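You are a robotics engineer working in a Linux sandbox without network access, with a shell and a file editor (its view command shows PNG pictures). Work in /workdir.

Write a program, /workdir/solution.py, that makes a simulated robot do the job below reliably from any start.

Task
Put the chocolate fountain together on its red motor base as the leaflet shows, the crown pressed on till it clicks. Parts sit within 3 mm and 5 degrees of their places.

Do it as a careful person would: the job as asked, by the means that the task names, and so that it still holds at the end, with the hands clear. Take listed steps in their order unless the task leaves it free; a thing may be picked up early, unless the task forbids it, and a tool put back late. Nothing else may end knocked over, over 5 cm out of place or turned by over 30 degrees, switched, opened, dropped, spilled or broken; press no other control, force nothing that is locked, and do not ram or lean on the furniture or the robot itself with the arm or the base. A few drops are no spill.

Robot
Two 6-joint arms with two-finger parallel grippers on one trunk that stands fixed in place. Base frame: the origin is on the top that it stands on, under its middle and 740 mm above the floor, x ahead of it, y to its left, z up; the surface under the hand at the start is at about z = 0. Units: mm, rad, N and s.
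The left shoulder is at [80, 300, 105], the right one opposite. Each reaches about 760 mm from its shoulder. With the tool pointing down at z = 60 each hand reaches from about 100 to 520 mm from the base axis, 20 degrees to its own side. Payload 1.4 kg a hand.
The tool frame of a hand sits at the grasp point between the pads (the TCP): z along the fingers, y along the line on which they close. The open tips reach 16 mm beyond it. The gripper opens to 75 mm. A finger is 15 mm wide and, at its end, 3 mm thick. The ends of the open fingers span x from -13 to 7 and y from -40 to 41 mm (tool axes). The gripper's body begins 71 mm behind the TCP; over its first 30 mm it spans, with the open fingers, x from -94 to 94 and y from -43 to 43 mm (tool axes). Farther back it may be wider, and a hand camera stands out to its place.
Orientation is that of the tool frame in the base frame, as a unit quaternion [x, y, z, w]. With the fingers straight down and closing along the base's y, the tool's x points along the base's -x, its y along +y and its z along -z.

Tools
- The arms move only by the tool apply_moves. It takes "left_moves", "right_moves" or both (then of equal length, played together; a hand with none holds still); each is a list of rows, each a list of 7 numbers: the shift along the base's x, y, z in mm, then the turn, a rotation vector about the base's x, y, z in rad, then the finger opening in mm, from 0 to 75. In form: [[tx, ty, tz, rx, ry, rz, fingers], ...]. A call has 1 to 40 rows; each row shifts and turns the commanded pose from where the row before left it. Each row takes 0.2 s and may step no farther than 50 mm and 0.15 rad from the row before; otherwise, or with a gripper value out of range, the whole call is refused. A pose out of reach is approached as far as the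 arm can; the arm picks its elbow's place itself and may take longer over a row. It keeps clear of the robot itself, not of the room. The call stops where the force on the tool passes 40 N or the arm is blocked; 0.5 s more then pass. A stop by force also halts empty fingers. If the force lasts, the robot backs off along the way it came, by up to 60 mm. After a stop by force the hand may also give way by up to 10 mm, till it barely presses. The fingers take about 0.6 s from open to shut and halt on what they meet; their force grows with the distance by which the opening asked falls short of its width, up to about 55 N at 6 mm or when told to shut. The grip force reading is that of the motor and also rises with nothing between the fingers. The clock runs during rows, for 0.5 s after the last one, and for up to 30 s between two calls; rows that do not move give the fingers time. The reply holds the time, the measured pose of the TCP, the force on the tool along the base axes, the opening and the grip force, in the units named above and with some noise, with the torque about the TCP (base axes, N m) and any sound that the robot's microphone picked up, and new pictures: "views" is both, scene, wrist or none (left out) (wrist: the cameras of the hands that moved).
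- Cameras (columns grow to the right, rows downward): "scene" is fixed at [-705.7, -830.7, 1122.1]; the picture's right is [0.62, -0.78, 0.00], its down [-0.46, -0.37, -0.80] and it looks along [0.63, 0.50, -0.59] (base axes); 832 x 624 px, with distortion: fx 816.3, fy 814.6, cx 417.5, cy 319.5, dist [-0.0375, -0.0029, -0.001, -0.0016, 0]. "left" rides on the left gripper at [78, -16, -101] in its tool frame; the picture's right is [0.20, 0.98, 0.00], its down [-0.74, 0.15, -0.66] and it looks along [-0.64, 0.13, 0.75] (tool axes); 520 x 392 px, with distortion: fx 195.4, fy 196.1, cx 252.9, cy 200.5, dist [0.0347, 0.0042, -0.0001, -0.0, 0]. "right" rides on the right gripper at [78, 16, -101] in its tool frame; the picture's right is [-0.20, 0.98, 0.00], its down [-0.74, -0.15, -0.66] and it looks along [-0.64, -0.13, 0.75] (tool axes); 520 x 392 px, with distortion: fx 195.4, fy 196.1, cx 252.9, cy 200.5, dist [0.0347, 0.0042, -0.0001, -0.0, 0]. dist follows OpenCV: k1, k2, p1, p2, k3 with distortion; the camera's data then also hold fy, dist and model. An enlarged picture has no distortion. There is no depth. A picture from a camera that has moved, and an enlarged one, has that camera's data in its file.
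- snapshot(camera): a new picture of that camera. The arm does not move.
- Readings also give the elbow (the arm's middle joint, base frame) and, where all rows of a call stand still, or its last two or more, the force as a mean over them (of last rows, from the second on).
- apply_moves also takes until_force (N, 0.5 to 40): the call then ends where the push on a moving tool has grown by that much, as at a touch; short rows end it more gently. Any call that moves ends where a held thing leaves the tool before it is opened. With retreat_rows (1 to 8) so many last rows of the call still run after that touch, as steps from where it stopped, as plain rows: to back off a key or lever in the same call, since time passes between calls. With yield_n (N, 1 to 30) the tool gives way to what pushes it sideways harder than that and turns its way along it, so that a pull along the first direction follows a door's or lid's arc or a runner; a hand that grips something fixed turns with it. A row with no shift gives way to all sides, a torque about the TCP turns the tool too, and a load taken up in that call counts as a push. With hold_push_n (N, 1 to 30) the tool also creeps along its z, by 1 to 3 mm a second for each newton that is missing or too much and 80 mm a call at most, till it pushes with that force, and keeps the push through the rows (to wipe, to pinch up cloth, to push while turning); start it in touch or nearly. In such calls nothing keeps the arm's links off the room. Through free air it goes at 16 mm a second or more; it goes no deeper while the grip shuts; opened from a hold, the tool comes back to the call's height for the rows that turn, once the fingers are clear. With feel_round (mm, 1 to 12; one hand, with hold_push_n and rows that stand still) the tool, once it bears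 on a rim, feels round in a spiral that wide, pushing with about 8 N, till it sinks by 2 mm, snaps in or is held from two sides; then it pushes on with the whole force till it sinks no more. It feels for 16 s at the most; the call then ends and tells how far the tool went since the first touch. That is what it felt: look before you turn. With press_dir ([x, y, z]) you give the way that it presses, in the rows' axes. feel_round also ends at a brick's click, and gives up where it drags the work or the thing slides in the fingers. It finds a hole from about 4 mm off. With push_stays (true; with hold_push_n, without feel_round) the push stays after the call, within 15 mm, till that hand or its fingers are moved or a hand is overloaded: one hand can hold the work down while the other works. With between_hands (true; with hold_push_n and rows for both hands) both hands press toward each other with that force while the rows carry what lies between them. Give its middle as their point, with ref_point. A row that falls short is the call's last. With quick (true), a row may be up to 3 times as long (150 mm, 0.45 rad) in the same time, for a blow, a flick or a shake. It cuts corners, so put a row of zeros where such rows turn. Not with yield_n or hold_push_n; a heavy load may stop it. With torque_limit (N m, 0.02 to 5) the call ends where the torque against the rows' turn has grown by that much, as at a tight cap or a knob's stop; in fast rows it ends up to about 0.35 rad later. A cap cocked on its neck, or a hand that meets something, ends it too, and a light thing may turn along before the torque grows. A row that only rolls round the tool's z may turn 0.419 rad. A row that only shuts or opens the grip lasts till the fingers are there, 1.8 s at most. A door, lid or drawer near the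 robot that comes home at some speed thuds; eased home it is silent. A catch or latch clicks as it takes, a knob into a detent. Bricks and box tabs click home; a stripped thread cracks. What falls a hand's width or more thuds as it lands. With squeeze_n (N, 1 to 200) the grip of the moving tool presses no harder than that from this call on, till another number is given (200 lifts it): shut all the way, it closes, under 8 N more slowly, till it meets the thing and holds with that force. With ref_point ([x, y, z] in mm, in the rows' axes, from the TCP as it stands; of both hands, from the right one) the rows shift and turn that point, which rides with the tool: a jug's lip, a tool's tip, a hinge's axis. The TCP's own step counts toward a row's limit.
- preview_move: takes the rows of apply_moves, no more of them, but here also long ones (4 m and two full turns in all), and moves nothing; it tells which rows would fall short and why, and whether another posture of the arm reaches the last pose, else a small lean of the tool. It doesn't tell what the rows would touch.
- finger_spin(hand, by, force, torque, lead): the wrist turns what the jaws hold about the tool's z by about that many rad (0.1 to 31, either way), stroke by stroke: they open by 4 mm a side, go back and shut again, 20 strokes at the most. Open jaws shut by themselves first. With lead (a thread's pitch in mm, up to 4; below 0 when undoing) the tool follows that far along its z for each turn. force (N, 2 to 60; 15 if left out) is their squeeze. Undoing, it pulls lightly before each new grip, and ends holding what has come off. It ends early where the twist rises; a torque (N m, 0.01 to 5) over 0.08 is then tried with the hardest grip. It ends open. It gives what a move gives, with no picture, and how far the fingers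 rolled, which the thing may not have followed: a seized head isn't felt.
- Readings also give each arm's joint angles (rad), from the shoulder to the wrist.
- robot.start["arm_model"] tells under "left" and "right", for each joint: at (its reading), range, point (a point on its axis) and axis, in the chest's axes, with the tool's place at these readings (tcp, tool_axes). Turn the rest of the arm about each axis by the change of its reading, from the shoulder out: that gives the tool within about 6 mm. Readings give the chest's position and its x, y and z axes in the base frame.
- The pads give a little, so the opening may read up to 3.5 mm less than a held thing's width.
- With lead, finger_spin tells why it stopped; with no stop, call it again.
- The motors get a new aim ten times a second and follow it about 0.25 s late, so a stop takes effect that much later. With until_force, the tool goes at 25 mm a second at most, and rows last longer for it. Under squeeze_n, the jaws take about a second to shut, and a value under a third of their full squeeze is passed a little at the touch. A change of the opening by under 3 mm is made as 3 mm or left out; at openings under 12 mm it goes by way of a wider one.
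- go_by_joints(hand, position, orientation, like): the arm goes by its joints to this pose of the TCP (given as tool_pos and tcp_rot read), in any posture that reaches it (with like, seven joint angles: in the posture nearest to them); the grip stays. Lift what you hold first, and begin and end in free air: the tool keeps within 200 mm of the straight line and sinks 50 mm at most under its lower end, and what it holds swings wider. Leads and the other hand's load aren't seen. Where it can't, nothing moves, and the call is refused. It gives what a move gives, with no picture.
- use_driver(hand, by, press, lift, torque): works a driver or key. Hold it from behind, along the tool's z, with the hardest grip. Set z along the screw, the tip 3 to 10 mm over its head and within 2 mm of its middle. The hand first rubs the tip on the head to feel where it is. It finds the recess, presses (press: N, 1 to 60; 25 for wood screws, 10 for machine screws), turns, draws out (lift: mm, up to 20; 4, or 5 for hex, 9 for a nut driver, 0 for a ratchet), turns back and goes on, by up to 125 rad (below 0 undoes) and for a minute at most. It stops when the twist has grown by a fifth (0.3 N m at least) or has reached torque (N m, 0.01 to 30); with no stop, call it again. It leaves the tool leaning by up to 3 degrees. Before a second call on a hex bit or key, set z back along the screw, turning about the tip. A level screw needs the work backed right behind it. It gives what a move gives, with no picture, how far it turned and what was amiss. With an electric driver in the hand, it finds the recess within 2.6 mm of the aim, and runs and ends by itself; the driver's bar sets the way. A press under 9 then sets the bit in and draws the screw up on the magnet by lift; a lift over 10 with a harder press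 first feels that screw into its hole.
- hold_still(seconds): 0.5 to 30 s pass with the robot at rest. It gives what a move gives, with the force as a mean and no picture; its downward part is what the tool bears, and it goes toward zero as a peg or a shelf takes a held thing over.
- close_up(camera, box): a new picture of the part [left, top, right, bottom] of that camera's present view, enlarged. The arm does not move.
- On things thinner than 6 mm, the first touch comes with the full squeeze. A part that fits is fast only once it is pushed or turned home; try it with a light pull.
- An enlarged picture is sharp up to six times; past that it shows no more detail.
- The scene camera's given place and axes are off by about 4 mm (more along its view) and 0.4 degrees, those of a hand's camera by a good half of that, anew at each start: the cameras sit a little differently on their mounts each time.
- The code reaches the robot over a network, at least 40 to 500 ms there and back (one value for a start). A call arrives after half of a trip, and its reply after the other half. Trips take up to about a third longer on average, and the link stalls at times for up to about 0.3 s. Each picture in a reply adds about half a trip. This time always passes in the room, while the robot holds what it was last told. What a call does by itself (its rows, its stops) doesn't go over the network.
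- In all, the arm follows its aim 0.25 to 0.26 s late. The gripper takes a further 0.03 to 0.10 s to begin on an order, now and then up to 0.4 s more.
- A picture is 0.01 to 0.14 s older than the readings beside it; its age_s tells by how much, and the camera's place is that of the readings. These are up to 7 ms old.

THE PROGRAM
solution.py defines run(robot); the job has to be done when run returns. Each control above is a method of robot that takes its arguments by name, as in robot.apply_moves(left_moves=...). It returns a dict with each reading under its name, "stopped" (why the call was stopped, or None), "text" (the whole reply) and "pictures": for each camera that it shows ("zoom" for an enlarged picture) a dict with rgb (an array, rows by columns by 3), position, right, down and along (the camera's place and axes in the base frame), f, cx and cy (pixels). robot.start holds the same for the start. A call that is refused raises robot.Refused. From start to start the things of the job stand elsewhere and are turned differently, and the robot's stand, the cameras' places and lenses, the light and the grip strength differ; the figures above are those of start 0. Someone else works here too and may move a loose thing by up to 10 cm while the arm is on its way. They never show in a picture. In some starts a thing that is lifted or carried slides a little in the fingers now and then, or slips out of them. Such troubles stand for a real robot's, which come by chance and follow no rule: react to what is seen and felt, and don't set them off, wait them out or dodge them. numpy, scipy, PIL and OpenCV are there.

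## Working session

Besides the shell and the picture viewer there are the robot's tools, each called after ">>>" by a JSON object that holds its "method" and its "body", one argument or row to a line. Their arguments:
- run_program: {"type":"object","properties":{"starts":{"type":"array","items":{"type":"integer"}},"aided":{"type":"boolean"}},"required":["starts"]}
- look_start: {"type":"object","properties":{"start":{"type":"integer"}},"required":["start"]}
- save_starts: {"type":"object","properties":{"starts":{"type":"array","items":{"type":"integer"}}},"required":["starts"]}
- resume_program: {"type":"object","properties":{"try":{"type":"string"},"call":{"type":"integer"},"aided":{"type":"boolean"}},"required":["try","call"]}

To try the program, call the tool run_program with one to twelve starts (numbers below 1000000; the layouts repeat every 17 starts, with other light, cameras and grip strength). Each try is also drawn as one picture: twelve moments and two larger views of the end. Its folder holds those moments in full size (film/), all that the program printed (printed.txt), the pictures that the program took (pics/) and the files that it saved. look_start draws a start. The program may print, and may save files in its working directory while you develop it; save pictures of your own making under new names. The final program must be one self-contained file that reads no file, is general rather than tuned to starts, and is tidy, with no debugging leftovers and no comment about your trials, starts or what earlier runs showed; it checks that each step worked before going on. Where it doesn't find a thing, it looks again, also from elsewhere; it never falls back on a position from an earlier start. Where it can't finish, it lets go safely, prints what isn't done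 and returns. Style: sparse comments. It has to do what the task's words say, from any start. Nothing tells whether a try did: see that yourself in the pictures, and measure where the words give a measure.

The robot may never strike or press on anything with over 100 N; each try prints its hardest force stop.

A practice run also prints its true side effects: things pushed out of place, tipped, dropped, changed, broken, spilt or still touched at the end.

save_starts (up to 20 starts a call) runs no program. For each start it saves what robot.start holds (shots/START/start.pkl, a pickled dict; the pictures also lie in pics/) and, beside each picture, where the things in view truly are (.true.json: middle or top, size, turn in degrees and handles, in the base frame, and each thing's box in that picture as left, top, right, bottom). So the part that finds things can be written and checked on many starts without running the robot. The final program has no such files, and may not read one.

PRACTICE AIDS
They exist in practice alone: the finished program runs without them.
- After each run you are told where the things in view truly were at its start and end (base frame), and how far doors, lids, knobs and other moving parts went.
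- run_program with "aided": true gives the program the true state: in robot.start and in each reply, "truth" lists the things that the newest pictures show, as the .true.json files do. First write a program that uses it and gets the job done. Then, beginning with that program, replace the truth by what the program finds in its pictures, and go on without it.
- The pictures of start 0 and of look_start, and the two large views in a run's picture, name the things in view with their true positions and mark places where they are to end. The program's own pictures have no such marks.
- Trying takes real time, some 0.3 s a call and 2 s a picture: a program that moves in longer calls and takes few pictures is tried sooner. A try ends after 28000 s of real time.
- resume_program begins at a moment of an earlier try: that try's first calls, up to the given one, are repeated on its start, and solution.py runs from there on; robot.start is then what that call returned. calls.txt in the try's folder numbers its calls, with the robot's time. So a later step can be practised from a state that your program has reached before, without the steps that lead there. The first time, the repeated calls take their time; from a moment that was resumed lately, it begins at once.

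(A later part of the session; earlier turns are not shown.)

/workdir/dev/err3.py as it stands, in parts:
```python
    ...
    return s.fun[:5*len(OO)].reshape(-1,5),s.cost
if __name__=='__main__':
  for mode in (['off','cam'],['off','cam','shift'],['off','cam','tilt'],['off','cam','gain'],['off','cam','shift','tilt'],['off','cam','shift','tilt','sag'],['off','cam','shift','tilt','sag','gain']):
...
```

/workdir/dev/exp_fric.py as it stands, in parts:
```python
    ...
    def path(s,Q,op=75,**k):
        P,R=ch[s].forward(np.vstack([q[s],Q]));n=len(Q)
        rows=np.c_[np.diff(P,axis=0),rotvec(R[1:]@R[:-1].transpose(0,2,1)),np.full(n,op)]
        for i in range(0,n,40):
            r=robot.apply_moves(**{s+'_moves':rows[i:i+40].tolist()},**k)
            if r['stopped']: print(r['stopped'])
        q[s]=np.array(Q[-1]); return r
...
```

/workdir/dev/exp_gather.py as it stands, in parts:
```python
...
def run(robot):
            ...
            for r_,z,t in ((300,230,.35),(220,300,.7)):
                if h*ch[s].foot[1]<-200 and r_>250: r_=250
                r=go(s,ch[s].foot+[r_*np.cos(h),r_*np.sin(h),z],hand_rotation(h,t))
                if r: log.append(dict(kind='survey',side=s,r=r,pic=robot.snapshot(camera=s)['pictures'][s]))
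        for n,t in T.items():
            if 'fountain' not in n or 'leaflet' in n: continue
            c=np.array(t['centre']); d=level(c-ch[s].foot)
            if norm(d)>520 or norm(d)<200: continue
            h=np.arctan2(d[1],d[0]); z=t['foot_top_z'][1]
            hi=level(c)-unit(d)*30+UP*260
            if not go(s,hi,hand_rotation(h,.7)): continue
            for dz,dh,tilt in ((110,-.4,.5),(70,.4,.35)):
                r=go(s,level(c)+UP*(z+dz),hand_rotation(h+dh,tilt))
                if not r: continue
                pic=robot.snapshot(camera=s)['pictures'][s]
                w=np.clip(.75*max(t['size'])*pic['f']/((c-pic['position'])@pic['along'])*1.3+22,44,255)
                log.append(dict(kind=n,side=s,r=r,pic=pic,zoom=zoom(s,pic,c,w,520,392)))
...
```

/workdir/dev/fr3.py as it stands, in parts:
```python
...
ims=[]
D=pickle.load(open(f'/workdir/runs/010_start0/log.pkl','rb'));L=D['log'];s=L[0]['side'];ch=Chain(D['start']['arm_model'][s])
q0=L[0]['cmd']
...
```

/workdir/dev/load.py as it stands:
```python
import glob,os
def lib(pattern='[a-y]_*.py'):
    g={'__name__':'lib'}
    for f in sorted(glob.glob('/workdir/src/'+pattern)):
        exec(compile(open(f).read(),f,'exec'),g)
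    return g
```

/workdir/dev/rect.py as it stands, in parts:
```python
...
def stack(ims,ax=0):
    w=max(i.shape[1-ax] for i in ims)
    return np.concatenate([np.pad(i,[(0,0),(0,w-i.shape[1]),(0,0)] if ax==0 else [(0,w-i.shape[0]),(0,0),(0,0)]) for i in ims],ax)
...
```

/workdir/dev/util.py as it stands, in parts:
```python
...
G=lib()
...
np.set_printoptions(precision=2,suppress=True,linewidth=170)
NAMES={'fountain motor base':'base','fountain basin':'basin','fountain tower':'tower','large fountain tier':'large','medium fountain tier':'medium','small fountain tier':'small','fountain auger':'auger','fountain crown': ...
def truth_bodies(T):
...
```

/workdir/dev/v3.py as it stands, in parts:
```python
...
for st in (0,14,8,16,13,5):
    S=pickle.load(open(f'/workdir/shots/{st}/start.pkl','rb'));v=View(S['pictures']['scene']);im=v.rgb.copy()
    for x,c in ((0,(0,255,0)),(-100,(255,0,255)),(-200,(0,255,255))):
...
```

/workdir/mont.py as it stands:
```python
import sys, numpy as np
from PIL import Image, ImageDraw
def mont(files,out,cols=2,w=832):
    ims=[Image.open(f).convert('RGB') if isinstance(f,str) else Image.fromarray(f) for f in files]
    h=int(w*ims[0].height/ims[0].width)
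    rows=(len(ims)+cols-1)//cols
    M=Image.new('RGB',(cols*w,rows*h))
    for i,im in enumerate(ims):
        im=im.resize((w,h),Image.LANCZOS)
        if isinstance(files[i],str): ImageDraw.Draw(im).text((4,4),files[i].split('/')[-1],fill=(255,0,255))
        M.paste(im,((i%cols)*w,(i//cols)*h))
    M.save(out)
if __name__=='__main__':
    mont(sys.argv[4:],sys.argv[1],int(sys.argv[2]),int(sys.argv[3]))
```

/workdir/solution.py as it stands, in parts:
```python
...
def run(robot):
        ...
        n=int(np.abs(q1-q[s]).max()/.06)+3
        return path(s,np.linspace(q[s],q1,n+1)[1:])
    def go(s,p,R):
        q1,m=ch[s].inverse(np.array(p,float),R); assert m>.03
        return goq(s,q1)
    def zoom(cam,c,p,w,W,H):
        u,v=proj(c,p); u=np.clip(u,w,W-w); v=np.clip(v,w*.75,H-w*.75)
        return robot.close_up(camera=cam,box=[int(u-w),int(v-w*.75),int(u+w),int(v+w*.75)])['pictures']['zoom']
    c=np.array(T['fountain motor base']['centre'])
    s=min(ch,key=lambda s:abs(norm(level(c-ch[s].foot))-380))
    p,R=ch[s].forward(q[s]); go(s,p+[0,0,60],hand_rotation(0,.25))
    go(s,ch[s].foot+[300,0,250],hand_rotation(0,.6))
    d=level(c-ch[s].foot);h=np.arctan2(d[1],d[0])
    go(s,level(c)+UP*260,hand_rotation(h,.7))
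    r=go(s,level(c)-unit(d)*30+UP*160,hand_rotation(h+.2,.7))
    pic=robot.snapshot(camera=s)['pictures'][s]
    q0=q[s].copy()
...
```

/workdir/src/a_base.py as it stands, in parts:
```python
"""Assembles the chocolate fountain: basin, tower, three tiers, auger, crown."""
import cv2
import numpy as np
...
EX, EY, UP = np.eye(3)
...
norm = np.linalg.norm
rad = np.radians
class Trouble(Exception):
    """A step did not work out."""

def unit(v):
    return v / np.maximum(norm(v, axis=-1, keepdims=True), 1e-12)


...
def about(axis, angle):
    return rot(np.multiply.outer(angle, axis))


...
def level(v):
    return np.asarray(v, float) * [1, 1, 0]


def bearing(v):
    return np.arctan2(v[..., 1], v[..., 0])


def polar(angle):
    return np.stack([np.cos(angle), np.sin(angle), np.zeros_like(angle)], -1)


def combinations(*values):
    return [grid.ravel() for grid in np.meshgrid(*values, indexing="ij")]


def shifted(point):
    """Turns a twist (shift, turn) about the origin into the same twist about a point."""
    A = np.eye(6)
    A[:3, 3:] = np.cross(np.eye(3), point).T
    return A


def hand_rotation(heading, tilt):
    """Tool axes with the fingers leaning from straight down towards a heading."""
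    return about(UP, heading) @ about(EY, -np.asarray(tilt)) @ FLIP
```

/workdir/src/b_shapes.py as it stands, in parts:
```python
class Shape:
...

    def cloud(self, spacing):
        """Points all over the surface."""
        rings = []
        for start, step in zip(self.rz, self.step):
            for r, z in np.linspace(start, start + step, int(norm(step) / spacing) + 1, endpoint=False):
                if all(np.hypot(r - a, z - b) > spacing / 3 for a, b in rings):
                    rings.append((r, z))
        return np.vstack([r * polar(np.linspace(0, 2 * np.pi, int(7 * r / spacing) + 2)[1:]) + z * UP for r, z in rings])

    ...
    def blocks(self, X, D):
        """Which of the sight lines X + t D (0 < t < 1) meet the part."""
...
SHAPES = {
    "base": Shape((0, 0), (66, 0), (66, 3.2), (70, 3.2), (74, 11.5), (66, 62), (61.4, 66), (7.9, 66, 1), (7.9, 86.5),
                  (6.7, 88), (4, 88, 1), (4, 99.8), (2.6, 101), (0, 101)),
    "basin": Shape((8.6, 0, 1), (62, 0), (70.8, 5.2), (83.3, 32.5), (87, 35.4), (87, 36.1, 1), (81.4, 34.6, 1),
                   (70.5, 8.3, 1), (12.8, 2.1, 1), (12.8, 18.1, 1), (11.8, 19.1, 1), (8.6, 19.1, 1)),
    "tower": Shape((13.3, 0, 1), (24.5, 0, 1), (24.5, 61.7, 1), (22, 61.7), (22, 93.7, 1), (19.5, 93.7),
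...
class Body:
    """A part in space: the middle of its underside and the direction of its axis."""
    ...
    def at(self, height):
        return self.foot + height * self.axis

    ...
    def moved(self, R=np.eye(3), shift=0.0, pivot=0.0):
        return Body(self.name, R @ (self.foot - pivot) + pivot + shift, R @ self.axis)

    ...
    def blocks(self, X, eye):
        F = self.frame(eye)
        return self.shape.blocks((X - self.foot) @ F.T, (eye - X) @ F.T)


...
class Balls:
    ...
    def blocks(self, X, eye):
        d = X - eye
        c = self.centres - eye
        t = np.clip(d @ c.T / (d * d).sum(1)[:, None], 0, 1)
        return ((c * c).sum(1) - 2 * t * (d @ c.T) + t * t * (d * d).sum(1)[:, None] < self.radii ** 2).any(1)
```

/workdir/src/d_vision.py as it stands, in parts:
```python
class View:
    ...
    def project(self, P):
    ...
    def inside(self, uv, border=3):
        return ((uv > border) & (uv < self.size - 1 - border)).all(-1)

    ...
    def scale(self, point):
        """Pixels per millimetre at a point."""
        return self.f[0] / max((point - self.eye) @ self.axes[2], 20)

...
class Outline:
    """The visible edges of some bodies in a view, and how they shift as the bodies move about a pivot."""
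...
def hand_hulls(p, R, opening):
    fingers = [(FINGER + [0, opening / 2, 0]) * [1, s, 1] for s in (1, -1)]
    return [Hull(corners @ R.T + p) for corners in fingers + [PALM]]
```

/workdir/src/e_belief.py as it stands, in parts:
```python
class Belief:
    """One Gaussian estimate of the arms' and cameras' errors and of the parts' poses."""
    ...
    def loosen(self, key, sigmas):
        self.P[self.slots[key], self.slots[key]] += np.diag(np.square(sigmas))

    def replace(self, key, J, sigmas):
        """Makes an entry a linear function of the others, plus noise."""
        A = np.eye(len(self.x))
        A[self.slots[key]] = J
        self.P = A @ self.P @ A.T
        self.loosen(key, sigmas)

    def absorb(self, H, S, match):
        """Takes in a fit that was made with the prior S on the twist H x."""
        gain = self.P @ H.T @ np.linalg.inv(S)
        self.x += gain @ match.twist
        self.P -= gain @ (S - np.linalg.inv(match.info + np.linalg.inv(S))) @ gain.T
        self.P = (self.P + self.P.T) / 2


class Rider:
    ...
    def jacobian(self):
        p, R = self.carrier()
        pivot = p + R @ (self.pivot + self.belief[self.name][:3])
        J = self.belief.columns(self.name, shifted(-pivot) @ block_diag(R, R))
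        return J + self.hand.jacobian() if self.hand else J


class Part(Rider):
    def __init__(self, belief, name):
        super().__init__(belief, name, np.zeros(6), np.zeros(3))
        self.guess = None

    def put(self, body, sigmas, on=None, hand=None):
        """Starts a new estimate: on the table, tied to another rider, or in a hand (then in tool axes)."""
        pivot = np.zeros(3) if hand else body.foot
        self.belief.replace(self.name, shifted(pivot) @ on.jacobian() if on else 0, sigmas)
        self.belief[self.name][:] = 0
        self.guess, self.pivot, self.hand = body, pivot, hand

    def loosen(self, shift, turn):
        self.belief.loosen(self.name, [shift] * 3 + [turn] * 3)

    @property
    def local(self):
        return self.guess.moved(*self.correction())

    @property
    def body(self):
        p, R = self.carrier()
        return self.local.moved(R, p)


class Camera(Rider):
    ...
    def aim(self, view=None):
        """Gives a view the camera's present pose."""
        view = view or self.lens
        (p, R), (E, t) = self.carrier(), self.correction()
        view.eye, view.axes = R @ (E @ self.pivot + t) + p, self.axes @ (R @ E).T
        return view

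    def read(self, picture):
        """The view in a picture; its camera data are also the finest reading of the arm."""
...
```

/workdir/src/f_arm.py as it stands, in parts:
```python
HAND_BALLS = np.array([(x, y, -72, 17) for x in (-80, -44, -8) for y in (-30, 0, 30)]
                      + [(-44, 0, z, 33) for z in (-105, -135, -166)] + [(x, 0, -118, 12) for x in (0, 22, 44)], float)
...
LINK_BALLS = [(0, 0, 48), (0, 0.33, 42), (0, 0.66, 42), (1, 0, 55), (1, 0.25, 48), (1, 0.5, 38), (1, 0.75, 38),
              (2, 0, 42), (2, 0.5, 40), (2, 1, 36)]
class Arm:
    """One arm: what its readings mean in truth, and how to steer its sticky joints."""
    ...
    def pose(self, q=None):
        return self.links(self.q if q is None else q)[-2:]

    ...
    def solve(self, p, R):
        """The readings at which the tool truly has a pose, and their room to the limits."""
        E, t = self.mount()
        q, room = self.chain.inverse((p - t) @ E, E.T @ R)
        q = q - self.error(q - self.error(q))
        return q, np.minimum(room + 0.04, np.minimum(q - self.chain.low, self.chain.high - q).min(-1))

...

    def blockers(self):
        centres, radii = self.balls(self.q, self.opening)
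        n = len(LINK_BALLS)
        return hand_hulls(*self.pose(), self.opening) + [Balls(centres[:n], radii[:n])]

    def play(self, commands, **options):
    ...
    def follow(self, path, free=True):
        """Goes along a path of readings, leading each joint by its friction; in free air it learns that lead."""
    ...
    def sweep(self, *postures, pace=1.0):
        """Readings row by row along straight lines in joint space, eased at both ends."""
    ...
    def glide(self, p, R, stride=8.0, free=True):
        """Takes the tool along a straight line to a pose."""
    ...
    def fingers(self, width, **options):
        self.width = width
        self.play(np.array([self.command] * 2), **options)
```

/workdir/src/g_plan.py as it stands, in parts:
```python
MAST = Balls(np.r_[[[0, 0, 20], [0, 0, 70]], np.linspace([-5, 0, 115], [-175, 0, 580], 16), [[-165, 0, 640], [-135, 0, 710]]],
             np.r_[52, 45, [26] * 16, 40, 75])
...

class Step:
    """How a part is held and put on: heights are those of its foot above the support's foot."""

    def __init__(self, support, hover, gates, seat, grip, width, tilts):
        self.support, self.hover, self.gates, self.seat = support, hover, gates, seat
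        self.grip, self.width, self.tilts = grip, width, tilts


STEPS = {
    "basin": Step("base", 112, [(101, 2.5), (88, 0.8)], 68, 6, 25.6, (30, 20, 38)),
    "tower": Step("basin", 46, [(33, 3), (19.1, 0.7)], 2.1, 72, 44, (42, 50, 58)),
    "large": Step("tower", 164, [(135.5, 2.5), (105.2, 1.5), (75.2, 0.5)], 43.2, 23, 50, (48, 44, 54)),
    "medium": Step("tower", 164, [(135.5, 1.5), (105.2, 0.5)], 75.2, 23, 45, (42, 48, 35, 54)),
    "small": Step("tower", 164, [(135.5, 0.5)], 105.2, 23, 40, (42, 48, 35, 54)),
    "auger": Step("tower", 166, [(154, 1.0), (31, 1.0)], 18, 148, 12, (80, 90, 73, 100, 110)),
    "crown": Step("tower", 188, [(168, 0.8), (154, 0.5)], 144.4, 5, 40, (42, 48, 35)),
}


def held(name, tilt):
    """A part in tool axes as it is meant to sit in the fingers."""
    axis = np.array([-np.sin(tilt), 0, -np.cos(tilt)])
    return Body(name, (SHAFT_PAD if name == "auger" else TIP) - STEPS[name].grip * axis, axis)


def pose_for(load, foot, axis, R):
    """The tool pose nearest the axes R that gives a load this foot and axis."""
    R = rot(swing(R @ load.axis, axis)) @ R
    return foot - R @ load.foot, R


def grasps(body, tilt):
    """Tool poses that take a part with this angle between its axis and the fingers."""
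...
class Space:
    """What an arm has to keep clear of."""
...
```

```bash
cd /workdir; python - <<'E'
s=open('src/b_shapes.py').read()
s=s.replace('''        d = X - eye
        c = self.centres - eye
        t = np.clip(d @ c.T / (d * d).sum(1)[:, None], 0, 1)
        return ((c * c).sum(1) - 2 * t * (d @ c.T) + t * t * (d * d).sum(1)[:, None] < self.radii ** 2).any(1)
''','''        d, c = X - eye, self.centres - eye
        dd, dc, cc = (d * d).sum(1)[:, None], d @ c.T, (c * c).sum(1)
        t = np.clip(dc / dd, 0, 1)
        return ((cc - 2 * t * dc + t * t * dd < self.radii ** 2) & (cc > self.radii ** 2)).any(1)
''')
s=s.replace('''    def cloud(self, spacing):
        """Points all''','''    @functools.cache
    def cloud(self, spacing):
        """Points all''')
open('src/b_shapes.py','w').write(s)
s=open('src/a_base.py').read()
s=s.replace('import cv2','import functools\n\nimport cv2');open('src/a_base.py','w').write(s)
s=open('src/f_arm.py').read()
s=s.replace('''    def blockers(self):
        centres, radii = self.balls(self.q, self.opening)
        n = len(LINK_BALLS)
        return hand_hulls(*self.pose(), self.opening) + [Balls(centres[:n], radii[:n])]
''','''    def blockers(self, q=None):
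        q = self.q if q is None else q
        centres, radii = self.balls(q, self.opening)
        n = len(LINK_BALLS) + len(HAND_BALLS)
        used = np.r_[:len(LINK_BALLS), n - 3:n + 1]
        return hand_hulls(*self.pose(q), self.opening) + [Balls(centres[used], radii[used])]
''')
open('src/f_arm.py','w').write(s)
s=open('src/e_belief.py').read()
s=s.replace('''        self.guess = None

    def put(self, body, sigmas, on=None, hand=None):
        """Starts a new estimate: on the table, tied to another rider, or in a hand (then in tool axes)."""''','''        self.guess, self.freedom = None, np.zeros(6)

    def put(self, body, freedom, doubt, on=None, hand=None):
        """Starts a new estimate: on the table, tied to another rider, or in a hand (then in tool axes)."""
        self.freedom = np.array(freedom)
        sigmas = doubt * self.freedom + ([0.2] * 3 + [0.001] * 3)''')
s=s.replace('''    def loosen(self, shift, turn):
        self.belief.loosen(self.name, [shift] * 3 + [turn] * 3)
''','''    def loosen(self, doubt):
        self.belief.loosen(self.name, doubt * self.freedom)
''')
s=s.replace('''class Part(Rider):
''','''class Part(Rider):
    """A part of the fountain; its freedom says how it can move where it is."""
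    STANDING = (1, 1, 0, 0, 0, 0)
    LYING = (1, 1, 0, 0, 0, 0.012)
    STACKED = (0.6, 0.6, 1, 0.008, 0.008, 0)
    HELD = (1, 0.5, 1, 0.01, 0.025, 0.01)

''')
open('src/e_belief.py','w').write(s)
E
cat > src/h_bench.py <<'E'
class Bench:
    """The robot, the parts and what else stands on the table, as far as the cameras tell."""

    def __init__(self, robot):
        self.robot, self.belief = robot, Belief()
        pictures = robot.start["pictures"]
        self.arms = [Arm(robot, side, self.belief) for side in ("left", "right")]
        for arm in self.arms:
            arm.camera = Camera(self.belief, arm.side, pictures[arm.side], arm)
        self.scene = Camera(self.belief, "scene", pictures["scene"])
        self.parts = {name: Part(self.belief, name) for name in SHAPES}
        self.stack = [self.parts["base"]]
        self.clutter = np.zeros((0, 3))

    def other(self, arm):
        return self.arms[arm is self.arms[0]]

    def known(self, but=()):
        return [part for part in self.parts.values() if part.guess and part not in but]

    def settle(self, camera, view=None):
        """Brings a view up to date with the estimate."""
        view = camera.aim(view)
        view.blockers = [MAST] + [b for arm in self.arms for b in arm.blockers()]
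        return view

    def picture(self, camera, points=None, border=0.0):
        """A new view, enlarged on the points if any are given."""
        if points is None:
            return self.settle(camera, camera.read(self.robot.snapshot(camera=camera.name)["pictures"][camera.name]))
        lens = camera.aim()
        uv = lens.project(points)
        uv = uv[lens.inside(uv, 0)]
        if not len(uv):
            return None
        low, high = uv.min(0), uv.max(0)
        share = ((high - low + 2 * border * lens.scale(points.mean(0)) + 8) / lens.size).max()
        half = np.clip(share, 1 / 6, 1) * lens.size / 2
        centre = np.clip((low + high) / 2, half, lens.size - half)
        box = [int(round(v)) for v in (*(centre - half), *(centre + half))]
        return self.settle(camera, camera.read(self.robot.close_up(camera=camera.name, box=box)["pictures"]["zoom"]))

    def doubt(self, camera, part):
        """How a part's pose before a camera depends on the estimate, and its covariance."""
        middle = part.body.middle
        H = shifted(middle) @ (part.jacobian() - camera.jacobian())
        sight = middle - camera.aim().eye
        noise = block_diag(0.1 ** 2 * np.eye(3) + 0.003 ** 2 * np.outer(sight, sight), 0.004 ** 2 * np.eye(3))
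        return H, H @ self.belief.P @ H.T + noise

    def measure(self, camera, view, part, doubts=(0, 2.5, 7)):
        """Fits a part to a view, allowing for ever larger moves of it; returns None where it is hidden."""
        self.settle(camera, view)
        others, before = [p.body for p in self.known([part])], self.belief.P
        good = GOOD_FIT.get(part.name, 0.55)
        best = None
        for doubt in doubts:
            self.belief.P = before.copy()
            part.loosen(doubt)
            H, S = self.doubt(camera, part)
            match = fit(view, [part.body], S, others)
            if match.count < 30:
                break
            strain = match.twist @ np.linalg.solve(S, match.twist)
            merit = match.score - 0.004 * strain - 0.01 * doubt
            if best is None or merit > best[0]:
                best = merit, match, H, S, self.belief.P
            if match.score > good + 0.1 and strain < 16:
                break
        self.belief.P = before
        if best is None:
            return None
        _, match, H, S, P = best
        if match.score < good:
            return False
        self.belief.P = P
        self.belief.absorb(H, S, match)
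        return True

    def look(self, camera, *parts):
        """Takes a picture of some parts and measures each."""
        points = np.vstack([part.body.cloud(25) for part in parts])
        border = 3 + 3 * max(np.sqrt(np.diag(self.doubt(camera, part)[1])[:3].max()) for part in parts)
        view = self.picture(camera, points, border)
        return [view and self.measure(camera, view, part) for part in parts]

    def space(self, arm, but=(), hollow=None, postures=None):
        """The obstacles for an arm, less some parts and a column round a point."""
        other = self.other(arm)
        points = [part.body.cloud(9) for part in self.known(but) if not part.hand]
        if hollow is not None:
            points = [P[norm(level(P - hollow), axis=1) > 45] for P in points]
        balls = [other.balls(q, other.width, other.load and other.load.local) for q in postures or [other.q]]
        return Space(arm, [self.clutter, *points], [(MAST.centres, MAST.radii), *balls])


GOOD_FIT = {"auger": 0.42}


E
cat > src/k_job.py <<'E'
class Job(Bench):
    SQUEEZE = 30
    APPROACH = np.array([95.0, 45, 0])

    def travel(self, arm, goal):
        route = self.space(arm).route(goal, arm.width, arm.load and arm.load.local)
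        if route is None:
            raise Trouble("there is no free way for the %s arm" % arm.side)
        if arm.follow(arm.sweep(*route, pace=0.7 if arm.load else 1.0)):
            raise Trouble("the %s arm was stopped on its way" % arm.side)

    def park(self, arm):
        outward = np.sign(arm.chain.foot[1])
        yaw, out = combinations(outward * np.array([0.7, 0.2, 1.2, -0.3]), [190, 250])
        p, R = arm.chain.foot + out[:, None] * polar(yaw) + 300 * UP, hand_rotation(yaw, 0.65)
        merit = self.space(arm).merit(p[:, None], R[:, None], arm.width)
        i = np.argmax(merit - 0.02 * np.arange(len(p)))
        goal = arm.solve(p[i], R[i])[0]
        if np.abs(goal - arm.q).max() > 0.05:
            self.travel(arm, goal)

    def best_grasp(self, arm, body, tilt, space):
        P, R = grasps(body, tilt)
        line = np.concatenate([P[:, None] - self.APPROACH[:, None] * R[:, None, :, 2], P[:, None] + 50 * UP], 1)
        merit = space.merit(line, R[:, None], STEPS[body.name].open)
        i = merit.argmax()
        return merit[i], R[i]

    def best_placing(self, arm, load, space):
        step = STEPS[load.name]
        support = self.parts[step.support].body
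        tilt = np.arccos(-load.axis[2])
        P, R = pose_for(load, support.foot, UP, hand_rotation(np.arange(36) * np.pi / 18, tilt))
        line = P[:, None] + np.outer(np.linspace(step.hover + 12, step.seat, 3), UP)
        line = np.concatenate([line, line[:, -1:] - 55 * R[:, None, :, 2]], 1)
        merit = space.merit(line, R[:, None], step.open)
        i = merit.argmax()
        return merit[i], R[i], line[i]

    def plan(self, part):
        """The arm and finger tilt that suit both taking a part and putting it on, or None."""
        options = []
        for arm in self.arms:
            near = self.space(arm, [part])
            far = self.space(arm, [part], self.stack[0].body.foot)
            for rank, tilt in enumerate(rad(STEPS[part.name].tilts)):
                taking = self.best_grasp(arm, part.body, tilt, near)[0]
                placing = self.best_placing(arm, held(part.name, tilt), far)[0]
                if min(taking, placing) > 0.1:
                    options.append((taking * placing * 0.9 ** rank, arm, tilt))
        return max(options, key=lambda option: option[0])[1:] if options else None

    def watch(self, worker, postures, target):
        """Brings the free hand to where its camera sees a place from another side than the working hand's."""
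        arm = self.other(worker)
        heading, distance, dip = combinations(np.arange(24) * np.pi / 12, [225, 270, 330, 400, 480], rad([12, 25, 40]))
        eyes = target - distance[:, None] * (polar(heading) * np.cos(dip)[:, None] - np.outer(np.sin(dip), UP))
        R = hand_rotation(heading, rad(73) - dip)
        P = eyes - R @ arm.camera.pivot
        merit = self.space(arm, postures=list(postures)).merit(P[:, None], R[:, None], 75)
        own = bearing(-worker.pose(postures[0])[1][:, 1]) + np.pi / 2
        merit *= (0.3 + np.abs(np.sin(heading - own))) * (225 / distance) ** 0.7 * np.cos(dip)
        points = target + np.array([25 * polar(a) + z * UP for a in (0.0, 2.1, 4.2) for z in (-40, -15, 10)])
        blockers = [MAST, *worker.blockers(postures[1])]
        for i in np.flatnonzero(merit > 0):
            merit[i] *= 1 - np.any([b.blocks(points, eyes[i]) for b in blockers], 0).mean()
        for i in np.argsort(-merit)[:4]:
            if merit[i] > 0.03:
                arm.width = 75
                try:
                    self.travel(arm, arm.solve(P[i], R[i])[0])
                    return [arm.camera]
                except Trouble:
                    continue
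        return []

    def take(self, arm, part, tilt):
        step, load = STEPS[part.name], held(part.name, tilt)
        merit, R = self.best_grasp(arm, part.body, tilt, self.space(arm, [part]))
        arm.width = step.open

        def goal(back):
            body = part.body
            p, axes = pose_for(load, body.foot, body.axis, R)
            return p - back * axes[:, 2], axes

        self.travel(arm, arm.solve(*goal(self.APPROACH[0]))[0])
        for back in (self.APPROACH[1], 15, 0, 0, 0, 0, 0):
            part.loosen(0.5)
            if not self.look(arm.camera, part)[0] and back > 0:
                raise Lost(part)
            miss = goal(0)[0] - arm.pose()[0]
            if norm(level(miss)) < 1.8 and abs(miss[2]) < 1.3:
                break
            if arm.glide(*goal(back), free=back > 0):
                raise Trouble("the hand met something on its way to the %s" % part.name)
        p, R = arm.pose()
        local = part.body.moved(R.T, -R.T @ p)
        arm.fingers(0, squeeze_n=self.SQUEEZE)
        if abs(arm.opening - step.width + 1) > 4:
            raise Trouble("the fingers did not close on the %s" % part.name)
        pinch, axis = local.at(step.grip) * [1, 0, 1], unit(local.axis * [1, 0, 1])
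        part.put(Body(part.name, pinch - step.grip * axis, axis), Part.HELD, 1.5, hand=arm)
        arm.load = part
        self.weigh(arm)
        for height in (20, 50):
            if arm.glide(p + height * UP, R):
                raise Trouble("the %s could not be lifted" % part.name)
        self.look(arm.camera, part)

    def weigh(self, arm):
        self.belief.loosen((arm.side, "sag"), [0, 0.008, 0.01, 0.015, 0.01, 0])

    def offset(self, part):
        """A part's height on its support, and its sideways error and lean where it goes in."""
        step = STEPS[part.name]
        body, support = part.body, self.parts[step.support].body
        height = (body.foot - support.foot) @ support.axis
        return height, level(body.at(step.mouth) - support.at(height + step.mouth)), norm(body.axis - support.axis)

    def put_on(self, arm, part):
        step = STEPS[part.name]
        support = self.parts[step.support]
        merit, R, line = self.best_placing(arm, part.local, self.space(arm, [part], self.stack[0].body.foot))
        if merit <= 0:
            raise Trouble("the %s cannot be brought over the fountain" % part.name)
        postures = arm.solve(line, np.array([R] * len(line)))[0]
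        cameras = self.watch(arm, postures, support.body.at(step.gates[0][0] + step.mouth))
        cameras += [arm.camera, self.scene]

        def goal(height):
            body = support.body
            return pose_for(part.local, body.at(height + step.mouth) - step.mouth * UP, UP, R)

        def observe(cameras):
            part.loosen(0.3)
            support.loosen(0.3)
            seen = np.array([self.look(camera, support, part) for camera in cameras])
            return (seen == True).any(0)

        self.travel(arm, postures[0])
        observe(cameras)
        arm.glide(*goal(step.hover))
        pushed, tries = 0, 0
        for _ in range(45):
            observe(cameras[:2])
            height, error, lean = self.offset(part)
            gates = [gate for gate in step.gates if gate[0] - 2.5 < height]
            if not gates:
                if height < step.seat + step.slack:
                    break
                target = max(step.seat - 1, height - 30)
            elif height > gates[0][0] + 7:
                target, pushed = max(gates[0][0] + 3, height - 30), 0
            elif pushed == 1:
                target, pushed = gates[0][0] - 6, 2
            elif pushed == 0 and norm(error) < gates[0][1] * (1 + 0.15 * tries) and lean < 0.025:
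                target, pushed, tries = gates[0][0] - 6, 1, 0
            else:
                target, pushed, tries = gates[0][0] + 3, 0, tries + 1
            self.trace(part, height, error, lean, target)
            if arm.glide(*goal(target), stride=5, free=bool(gates) and target > gates[0][0]):
                raise Trouble("the %s struck something" % part.name)
        else:
            raise Trouble("the %s would not go on" % part.name)
        self.trace(part, height, error, lean, 0)
        return cameras

    def let_go(self, arm, on):
        part = arm.load
        body = part.body
        part.put(body, Part.STACKED, 3, on=on)
        arm.load = None
        arm.fingers(STEPS[part.name].open)
        self.weigh(arm)
        p, R = arm.pose()
        arm.glide(p - 55 * R[:, 2], R, free=False)

    def install(self, part):
        step = STEPS[part.name]
        arm, tilt = self.plan(part)
        self.take(arm, part, tilt)
        cameras = self.put_on(arm, part)
        self.let_go(arm, self.parts[step.support])
        for camera in cameras:
            self.look(camera, self.parts[step.support], part)
        self.trace(part, *self.offset(part), -1)
        self.stack.append(part)
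        for each in (arm, self.other(arm)):
            self.park(each)

    def trace(self, *a):
        pass


E
python - <<'E'
s=open('/workdir/src/g_plan.py').read()
a=s.index('class Step');b=s.index('def held')
s=s[:a]+'''class Step:
    """How a part is held and put on. Heights are those of its foot above its support's foot; at each gate's
    height an edge has to be passed with no more sideways error than the gate allows."""

    def __init__(self, support, hover, gates, seat, grip, width, tilts, mouth=0.0, slack=2.0):
        self.support, self.hover, self.gates, self.seat = support, hover, gates, seat
        self.grip, self.width, self.open, self.tilts = grip, width, min(width + 25, 75), tilts
        self.mouth, self.slack = mouth, slack


STEPS = {
    "basin": Step("base", 112, [(101, 2.5), (88, 0.8)], 68, 6, 25.6, (30, 20, 38)),
    "tower": Step("basin", 46, [(33, 3), (19.1, 0.7)], 2.1, 72, 44, (42, 50, 58)),
    "large": Step("tower", 164, [(135.5, 2.5), (105.2, 1.5), (75.2, 0.5)], 43.2, 23, 50, (48, 44, 54), 18.5, 5),
    "medium": Step("tower", 164, [(135.5, 1.5), (105.2, 0.5)], 75.2, 23, 45, (42, 48, 35, 54), 18.5),
    "small": Step("tower", 164, [(135.5, 0.5)], 105.2, 23, 40, (42, 48, 35, 54), 18.5),
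    "auger": Step("tower", 166, [(154, 1.0), (31, 1.0)], 18, 148, 12, (80, 90, 73, 100, 110), slack=6),
    "crown": Step("tower", 188, [(168, 0.8), (154, 0.5)], 144.4, 5, 40, (42, 48, 35)),
}


'''+s[b:]
open('/workdir/src/g_plan.py','w').write(s)
s=open('/workdir/src/a_base.py').read()
s=s.replace('''def unit(v)''','''class Lost(Trouble):
    """A part is not where it was expected."""


def unit(v)''')
open('/workdir/src/a_base.py','w').write(s)
E
cat > dev/fake.py <<'E'
from util import *
def clutter_from_truth(T):
    out=[]
    for t in T:
        if t['name'] in NAMES: continue
        c=np.array(t['centre']);s=np.array(t['size'])
        g=np.array(combinations(*[np.linspace(-v/2,v/2,int(v/12)+2) for v in s])).T
        if 'leaflet' in t['name']: g=g[g[:,1]+s[1]/2>=(g[:,2]+s[2]/2)*.55]
        out.append(g@about(UP,rad(t['yaw'])).T+c)
    return np.vstack(out)
def truth_of(st):
    T={}
    for f in __import__('glob').glob(f'/workdir/shots/{st%17}/pics/*.true.json'):
        d=json.load(open(f));d=d if isinstance(d,list) else d.get('things',d)
        for t in d: T[t['name']+str(t['centre'])]=t
    return list(T.values())
def init_truth(job,T):
    for n,b in truth_bodies(T).items():
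        if n=='basin': b.foot[2]=.9
        job.parts[n].put(b,G['Part'].LYING if n=='auger' else G['Part'].STANDING,1.5)
    job.clutter=clutter_from_truth(T)
class Fake:
    def __init__(s,st): s.start=pickle.load(open(f'/workdir/shots/{st}/start.pkl','rb'))
def nofollow(self,path,free=True): self.q=path[-1];self.command=self.q
if __name__=='__main__':
  Arm.follow=nofollow
  for st in range(17):
    job=Job(Fake(st));init_truth(job,truth_of(st));t0=time.time();out=[]
    try:
      for a in job.arms: job.park(a)
    except Trouble as e: out.append(str(e))
    for n,step in STEPS.items():
        part=job.parts[n]
        if not part.guess: out.append(n+':?');continue
        pl=job.plan(part)
        if pl:
            arm,tilt=pl;m1=job.best_grasp(arm,part.body,tilt,job.space(arm,[part]))[0];m2,R,line=job.best_placing(arm,held(n,tilt),job.space(arm,[part],job.stack[0].body.foot))
            out.append('%s:%s%d(%.1f,%.1f)'%(n,arm.side[0],np.degrees(tilt)+.5,m1,m2))
        else: out.append(n+':NONE')
        part.put(Body(n,job.parts[step.support].body.at(step.seat)),Part.STACKED,1)
    print(st,' '.join(out),'%.0fs'%(time.time()-t0))
E
cd dev; python -c "
import json;d=json.load(open('/workdir/shots/0/pics/000_scene.true.json'));print(type(d), list(d)[:3] if isinstance(d,dict) else d[0])"; python fake.py
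```

```text
<class 'dict'> ['time_s', 'things']
0 basin:l30(0.9,0.8) tower:r50(1.0,1.0) large:l48(1.0,1.0) medium:l48(1.0,1.0) small:l42(0.8,1.0) auger:NONE crown:NONE 1s
1 basin:l30(1.0,0.8) tower:l42(0.7,1.0) large:l48(0.9,1.0) medium:l35(0.6,0.9) small:l42(1.0,1.0) auger:NONE crown:l42(1.0,1.0) 1s
2 basin:l30(0.9,0.9) tower:l42(1.0,1.0) large:l48(0.8,1.0) medium:l42(1.0,1.0) small:l42(0.9,1.0) auger:NONE crown:l42(1.0,1.0) 1s
3 basin:l20(0.9,0.8) tower:r42(1.0,1.0) large:l44(0.7,1.0) medium:r42(0.8,1.0) small:r42(1.0,1.0) auger:l80(0.5,1.0) crown:r42(1.0,1.0) 1s
4 basin:l30(1.0,0.8) tower:r50(1.0,1.0) large:l48(1.0,1.0) medium:l48(1.0,1.0) small:r54(0.8,0.7) auger:l73(0.5,0.6) crown:l42(1.0,1.0) 1s
5 basin:l30(1.0,0.9) tower:l42(0.9,1.0) large:l48(0.9,1.0) medium:l42(1.0,1.0) small:l42(1.0,1.0) auger:l80(0.3,0.6) crown:l42(0.6,1.0) 1s
6 basin:l30(1.0,0.9) tower:l42(0.8,1.0) large:NONE medium:l42(1.0,1.0) small:l42(1.0,1.0) auger:l80(0.5,0.7) crown:l42(1.0,1.0) 1s
7 basin:r30(1.0,0.9) tower:r42(0.9,1.0) large:r48(0.7,1.0) medium:l48(0.9,1.0) small:r42(1.0,1.0) auger:l90(0.5,1.0) crown:r48(0.2,1.0) 1s
8 basin:l30(0.9,0.9) tower:r58(0.9,0.7) large:l48(0.9,1.0) medium:l42(1.0,1.0) small:l42(1.0,1.0) auger:NONE crown:l42(1.0,1.0) 1s
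9 basin:l30(0.8,0.8) tower:r42(1.0,1.0) large:l48(0.8,1.0) medium:l42(1.0,1.0) small:l42(1.0,1.0) auger:NONE crown:r48(0.5,0.8) 1s
10 basin:l20(1.0,0.8) tower:r50(0.2,1.0) large:r54(0.8,0.4) medium:r54(0.7,0.4) small:r54(0.8,0.4) auger:NONE crown:NONE 1s
11 basin:l30(0.9,0.7) tower:r50(1.0,0.9) large:l44(0.8,0.4) medium:l42(1.0,0.3) small:NONE auger:NONE crown:l42(0.7,0.2) 1s
12 basin:l20(0.9,0.8) tower:r42(1.0,1.0) large:l48(0.8,1.0) medium:l42(0.9,1.0) small:l42(1.0,1.0) auger:l90(0.4,0.8) crown:l42(0.8,1.0) 1s
13 basin:r30(1.0,0.8) tower:r42(1.0,1.0) large:NONE medium:r35(0.2,1.0) small:r42(0.9,1.0) auger:l90(0.5,1.0) crown:r42(0.6,1.0) 1s
14 there is no free way for the left arm basin:l20(1.0,0.8) tower:l42(0.8,0.7) large:l44(0.9,0.5) medium:l42(0.9,0.5) small:l42(1.0,0.5) auger:NONE crown:l42(0.9,0.4) 1s
15 basin:l30(0.9,0.9) tower:r42(1.0,0.9) large:l48(1.0,1.0) medium:l42(1.0,1.0) small:l42(1.0,1.0) auger:NONE crown:? 1s
16 basin:r30(1.0,0.9) tower:r42(0.5,1.0) large:NONE medium:r42(1.0,1.0) small:r42(0.9,1.0) auger:l90(0.5,1.0) crown:r42(0.7,1.0) 1s
```

```bash
cd /workdir; cat > dev/build.py <<'E'
import glob,sys
src=''.join(open(f).read().rstrip('\n')+'\n\n\n' for f in sorted(glob.glob('/workdir/src/[a-z]_*.py'))).rstrip('\n')+'\n'
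open('/workdir/dev/built.py','w').write(src)
if len(sys.argv)>1 and sys.argv[1]=='final': open('/workdir/solution.py','w').write(src)
else: open('/workdir/solution.py','w').write(open('/workdir/dev/wrap.py').read())
E
cat > dev/wrap.py <<'E'
import sys,os,pickle,time,json,glob
sys.path.insert(0,'/workdir/dev')
import built as B
from built import *
import devlog
def run(robot):
    devlog.main(robot)
E
cat > dev/devlog.py <<'E'
import sys,os,pickle,time,json,glob,traceback,copy
import built as B
from built import *
np.set_printoptions(precision=1,suppress=True,linewidth=170)
NAMES={'fountain motor base':'base','fountain basin':'basin','fountain tower':'tower','large fountain tier':'large','medium fountain tier':'medium','small fountain tier':'small','fountain auger':'auger','fountain crown':'crown'}
CFG=json.load(open('/workdir/dev/cfg.json'))
F=open('log.txt','w',buffering=1)
def log(*a): print(*a,file=F)
class Proxy:
    def __init__(s,robot): s.__dict__.update(r=robot,n=0,start=robot.start,truth={})
    def __getattr__(s,k):
        f=getattr(s.r,k)
        if k=='Refused': return f
        def g(**kw):
            s.n+=1;r=f(**kw)
            if r.get('stopped'): log('   STOP',s.n,r['stopped'])
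            for l in r['text'].split('\n'):
                if 'sound' in l or 'hear' in l: log('   SOUND',s.n,l)
            for t in r.get('truth') or []:
                if t['name'] in NAMES: s.truth[NAMES[t['name']]]=t
            return r
        return g
ST={'k':0,'fits':[]}
_fit=B.fit
def fit2(view,bodies,S,others=(),pivot=None):
    m=_fit(view,bodies,S,others,pivot);ST['fits'].append((m,S));return m
B.fit=fit2
_measure=B.Bench.measure
def measure(self,camera,view,part,*a,**k):
    ST['fits']=[];ok=_measure(self,camera,view,part,*a,**k)
    if not hasattr(view,'id'): ST['k']+=1;view.id=ST['k'];view.im=view.rgb.copy()
    log('      pic%d call%d %s %s %s'%(view.id,self.robot.n,camera.name,part.name,ok),' | '.join('%.2f n%d s%.0f %s'%(m.score,m.count,m.twist@np.linalg.solve(S,m.twist),m.twist[:3]) for m,S in ST['fits']))
    self.settle(camera,view)
    L=Outline(view,[part.body],[p.body for p in self.known([part])],np.zeros(3),5.)
    for u in L.uv: cv2.circle(view.im,tuple(np.rint(u*16).astype(int)),12,(0,255,0) if ok else (255,0,255),-1,cv2.LINE_AA,4)
    os.makedirs('v',exist_ok=True);im=view.im.copy();cv2.putText(im,'%d %s'%(view.id,camera.name),(5,18),0,.6,(255,255,0),2);cv2.imwrite('v/%03d.jpg'%view.id,im[...,::-1])
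    return ok
B.Bench.measure=measure
def trace(self,part,height,error,lean,target):
    a=part.hand;t=self.robot.truth.get(part.name)
    log('  %s call%d h %.1f err %s lean %.1f -> %.1f'%(part.name,self.robot.n,height,error[:2],np.degrees(lean),target),*(('F',a.force,'lag',1e3*(a.command-a.q),'grip %.1f'%a.opening) if a else ()),*((t['foot_top_z'],t['tilt']) if t else ()))
B.Job.trace=trace
def wrap(cls,name):
    f=getattr(cls,name)
    def g(self,*a,**k):
        d=lambda x: getattr(x,'side',None) or getattr(x,'name',None) or (round(float(x),2) if isinstance(x,float) else '')
        log(name,*[d(x) for x in a],'call',self.robot.n,'t%.0f'%(time.time()-T0));return f(self,*a,**k)
    setattr(cls,name,g)
T0=time.time()
for n in CFG.get('wrap',[]):
    if hasattr(B.Job,n): wrap(B.Job,n)
def save(job,tag):
    r=job.robot;job.robot=None
    for a in job.arms: a.robot=None;a.reply=None
    pickle.dump((job,r.n),open('state_%s.pkl'%tag,'wb'));job.robot=r
    for a in job.arms: a.robot=r
    log('SAVED',tag,'call',r.n)
def main(robot):
    robot=Proxy(robot)
    if CFG.get('resume'):
        job,robot.n=pickle.load(open('/workdir/runs/'+CFG['resume'],'rb'));job.robot=robot
        for a in job.arms: a.robot=robot
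    else:
        job=Job(robot)
        import fake
        for n,b in fake.truth_bodies(robot.start['truth']).items():
            job.parts[n].put(Body(n,b.foot+UP*.9*(n=='basin'),b.axis),Part.LYING if n=='auger' else Part.STANDING,1.5)
        job.clutter=fake.clutter_from_truth(robot.start['truth'])
        for a in job.arms: job.park(a)
        for p in job.known(): job.look(job.scene,p)
    try:
        for n in STEPS:
            if job.parts[n] in job.stack: continue
            save(job,n)
            job.install(job.parts[n])
            if n==CFG.get('last'): break
    except Exception as e:
        log(traceback.format_exc());print('FAILED',repr(e))
E
echo '{"wrap":["install","take","put_on","let_go","watch"]}' > dev/cfg.json; python dev/build.py
```

```text
(no output)
```

>>> {"method": "run_program", "body": {
  "starts": [3],
  "aided": true
}}

```text
start 3: the program ran to its end; ended at 36 s after 23 calls; force stops 0; side effects: cf basin is still touched; picture: runs/012_start3/film.png
truly, at the start (base frame, mm): fountain motor base middle [211.0, 12.0, 51.0], turned 1.0 degrees; fountain basin middle [227.0, 270.0, 19.0], turned -90.0 degrees; fountain tower middle [413.0, -91.0, 77.0], turned -48.0 degrees; large fountain tier middle [159.0, -162.0, 17.0], turned -151.0 degrees; medium fountain tier middle [291.0, -350.0, 17.0], turned 37.0 degrees; small fountain tier middle [507.0, -297.0, 17.0], turned -107.0 degrees; fountain auger middle [441.0, 290.0, 11.0], turned -11.0 degrees; fountain crown middle [408.0, -361.0, 10.0], turned -14.0 degrees; black filter foam middle [425.0, -485.0, 45.0], turned -90.0 degrees; filter grid middle [285.0, -466.0, 50.0], turned -90.0 degrees; filter grid middle [285.0, -511.0, 50.0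], turned -90.0 degrees; drip stand middle [285.0, -515.0, 13.0], turned -90.0 degrees; blue filter foam middle [425.0, -575.0, 45.0], turned -90.0 degrees; filter impeller middle [285.0, -559.0, 27.0], turned -90.0 degrees; chocolate fountain leaflet middle [622.0, 50.0, 133.0], turned -86.0 degrees; carbon cartridge middle [425.0, -660.0, 45.0], turned -90.0 degrees
truly, at the end (base frame, mm): fountain motor base middle [211.0, 12.0, 51.0], turned 1.0 degrees; fountain basin middle [225.0, 270.0, 69.0], turned -89.0 degrees; fountain tower middle [413.0, -91.0, 77.0], turned -48.0 degrees; large fountain tier middle [159.0, -162.0, 17.0], turned -151.0 degrees; medium fountain tier middle [291.0, -350.0, 17.0], turned 37.0 degrees; small fountain tier middle [507.0, -297.0, 17.0], turned -107.0 degrees; fountain auger middle [441.0, 290.0, 11.0], turned -11.0 degrees; fountain crown middle [408.0, -361.0, 10.0], turned -14.0 degrees; filter grid middle [285.0, -466.0, 50.0], turned -90.0 degrees; chocolate fountain leaflet middle [622.0, 50.0, 133.0], turned -86.0 degrees
FAILED Trouble('there is no free way for the left arm')
```

```bash
cd /workdir; head -c 9000 runs/012_start3/log.txt
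```

```text
      pic1 call3 scene base True 0.74 n678 s6 [  4.91   1.11 -11.28]
      pic2 call4 scene basin True 0.92 n2027 s0 [-0.82  0.02  1.44]
      pic3 call5 scene tower True 0.82 n1199 s1 [-0.6  -0.47  2.12]
      pic4 call6 scene large True 0.89 n1523 s0 [ 0.69 -0.19  0.09]
      pic5 call7 scene medium True 0.81 n981 s1 [ 0.76 -0.35  0.15]
      pic6 call8 scene small True 0.85 n776 s0 [ 0.83  0.05 -0.36]
      pic7 call9 scene auger True 0.57 n617 s1 [-2.21 -1.17  3.65]
      pic8 call10 scene crown True 0.73 n517 s1 [-0.53 -0.09  0.68]
SAVED basin call 10
install basin call 10 t17
take left basin 0.35 call 10 t17
      pic9 call12 left basin True 0.81 n786 s1 [ 8.47 -0.23  4.62]
      pic10 call14 left basin True 0.77 n1299 s0 [-0.6   0.52  0.13]
      pic11 call16 left basin True 0.78 n1159 s1 [-0.41 -0.36 -0.17]
      pic12 call18 left basin True 0.78 n1060 s0 [-0.25 -0.36 -0.08]
      pic13 call22 left basin True 0.73 n1035 s0 [0.1  0.74 1.12]
put_on left basin call 22 t33
watch left   call 22 t33
Traceback (most recent call last):
  File "/workdir/dev/devlog.py", line 75, in main
    job.install(job.parts[n])
    ~~~~~~~~~~~^^^^^^^^^^^^^^
  File "/workdir/dev/devlog.py", line 47, in g
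    log(name,*[d(x) for x in a],'call',self.robot.n,'t%.0f'%(time.time()-T0));return f(self,*a,**k)
                                                                                     ~^^^^^^^^^^^^^
  File "/workdir/dev/built.py", line 1109, in install
    cameras = self.put_on(arm, part)
  File "/workdir/dev/devlog.py", line 47, in g
    log(name,*[d(x) for x in a],'call',self.robot.n,'t%.0f'%(time.time()-T0));return f(self,*a,**k)
                                                                                     ~^^^^^^^^^^^^^
  File "/workdir/dev/built.py", line 1067, in put_on
    self.travel(arm, postures[0])
    ~~~~~~~~~~~^^^^^^^^^^^^^^^^^^
  File "/workdir/dev/built.py", line 934, in travel
    raise Trouble("there is no free way for the %s arm" % arm.side)
built.Trouble: there is no free way for the left arm
```

```bash
cd /workdir; python - <<'E'
s=open('src/k_job.py').read()
s=s.replace('''        cameras = self.watch(arm, postures''','''        self.travel(arm, postures[0])
        cameras = self.watch(arm, postures''')
s=s.replace('''        self.travel(arm, postures[0])
        observe(cameras)''','''        observe(cameras)''')
open('src/k_job.py','w').write(s)
E
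python dev/build.py; wc -l src/*; cat > dev/show.py <<'E'
import sys,glob
sys.path.insert(0,'/workdir')
from mont import mont
d=sorted(glob.glob('/workdir/runs/%s*'%sys.argv[1]))[0];ids=[int(a) for a in sys.argv[2:]]
mont(['%s/v/%03d.jpg'%(d,i) for i in ids],'/workdir/pics/a.png',min(len(ids),4 if len(ids)>6 else 3),480 if len(ids)>6 else 520)
E
```

```text
   80 src/a_base.py
  141 src/b_shapes.py
   65 src/c_kin.py
  170 src/d_vision.py
  115 src/e_belief.py
  141 src/f_arm.py
  115 src/g_plan.py
   99 src/h_bench.py
  195 src/k_job.py
 1121 total
```

>>> {"method": "run_program", "body": {
  "starts": [3],
  "aided": true
}}

```text
start 3: the program ran to its end; ended at 29 s after 22 calls; force stops 0; side effects: cf basin is still touched; picture: runs/013_start3/film.png
truly, at the start (base frame, mm): fountain motor base middle [211.0, 12.0, 51.0], turned 1.0 degrees; fountain basin middle [227.0, 270.0, 19.0], turned -90.0 degrees; fountain tower middle [413.0, -91.0, 77.0], turned -48.0 degrees; large fountain tier middle [159.0, -162.0, 17.0], turned -151.0 degrees; medium fountain tier middle [291.0, -350.0, 17.0], turned 37.0 degrees; small fountain tier middle [507.0, -297.0, 17.0], turned -107.0 degrees; fountain auger middle [441.0, 290.0, 11.0], turned -11.0 degrees; fountain crown middle [408.0, -361.0, 10.0], turned -14.0 degrees; black filter foam middle [425.0, -485.0, 45.0], turned -90.0 degrees; filter grid middle [285.0, -466.0, 50.0], turned -90.0 degrees; filter grid middle [285.0, -511.0, 50.0], turned -90.0 degrees; drip stand middle [285.0, -515.0, 13.0], turned -90.0 degrees; blue filter foam middle [425.0, -575.0, 45.0], turned -90.0 degrees; filter impeller middle [285.0, -559.0, 27.0], turned -90.0 degrees; chocolate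 fountain leaflet middle [622.0, 50.0, 133.0], turned -86.0 degrees; carbon cartridge middle [425.0, -660.0, 45.0], turned -90.0 degrees
truly, at the end (base frame, mm): fountain motor base middle [211.0, 12.0, 51.0], turned 1.0 degrees; fountain basin middle [225.0, 271.0, 67.0], turned -90.0 degrees; fountain tower middle [413.0, -91.0, 77.0], turned -48.0 degrees; large fountain tier middle [159.0, -162.0, 17.0], turned -151.0 degrees; medium fountain tier middle [291.0, -350.0, 17.0], turned 37.0 degrees; small fountain tier middle [507.0, -297.0, 17.0], turned -107.0 degrees; fountain auger middle [441.0, 290.0, 11.0], turned -11.0 degrees; fountain crown middle [408.0, -361.0, 10.0], turned -14.0 degrees; filter grid middle [285.0, -466.0, 50.0], turned -90.0 degrees; filter grid middle [285.0, -511.0, 50.0], turned -90.0 degrees; filter impeller middle [285.0, -559.0, 27.0], turned -90.0 degrees; drip stand middle [285.0, -515.0, 13.0], turned -90.0 degrees; black filter foam middle [425.0, -485.0, 45.0], turned -90.0 degrees; blue filter foam middle [425.0, -575.0, 45.0], turned -90.0 degrees; carbon cartridge middle [425.0, -660.0, 45.0], turned -90.0 degrees; filter case middle [285.0, -740.0, 60.0], turned -90.0 degrees
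FAILED Trouble('there is no free way for the left arm')
```

```bash
cd /workdir; tail -n +17 runs/013_start3/log.txt | grep -v '   pic.*True' | head -c 9000
```

```text
put_on left basin call 22 t30
Traceback (most recent call last):
  File "/workdir/dev/devlog.py", line 75, in main
    job.install(job.parts[n])
    ~~~~~~~~~~~^^^^^^^^^^^^^^
  File "/workdir/dev/devlog.py", line 47, in g
    log(name,*[d(x) for x in a],'call',self.robot.n,'t%.0f'%(time.time()-T0));return f(self,*a,**k)
                                                                                     ~^^^^^^^^^^^^^
  File "/workdir/dev/built.py", line 1109, in install
    cameras = self.put_on(arm, part)
  File "/workdir/dev/devlog.py", line 47, in g
    log(name,*[d(x) for x in a],'call',self.robot.n,'t%.0f'%(time.time()-T0));return f(self,*a,**k)
                                                                                     ~^^^^^^^^^^^^^
  File "/workdir/dev/built.py", line 1054, in put_on
    self.travel(arm, postures[0])
    ~~~~~~~~~~~^^^^^^^^^^^^^^^^^^
  File "/workdir/dev/built.py", line 934, in travel
    raise Trouble("there is no free way for the %s arm" % arm.side)
built.Trouble: there is no free way for the left arm
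```

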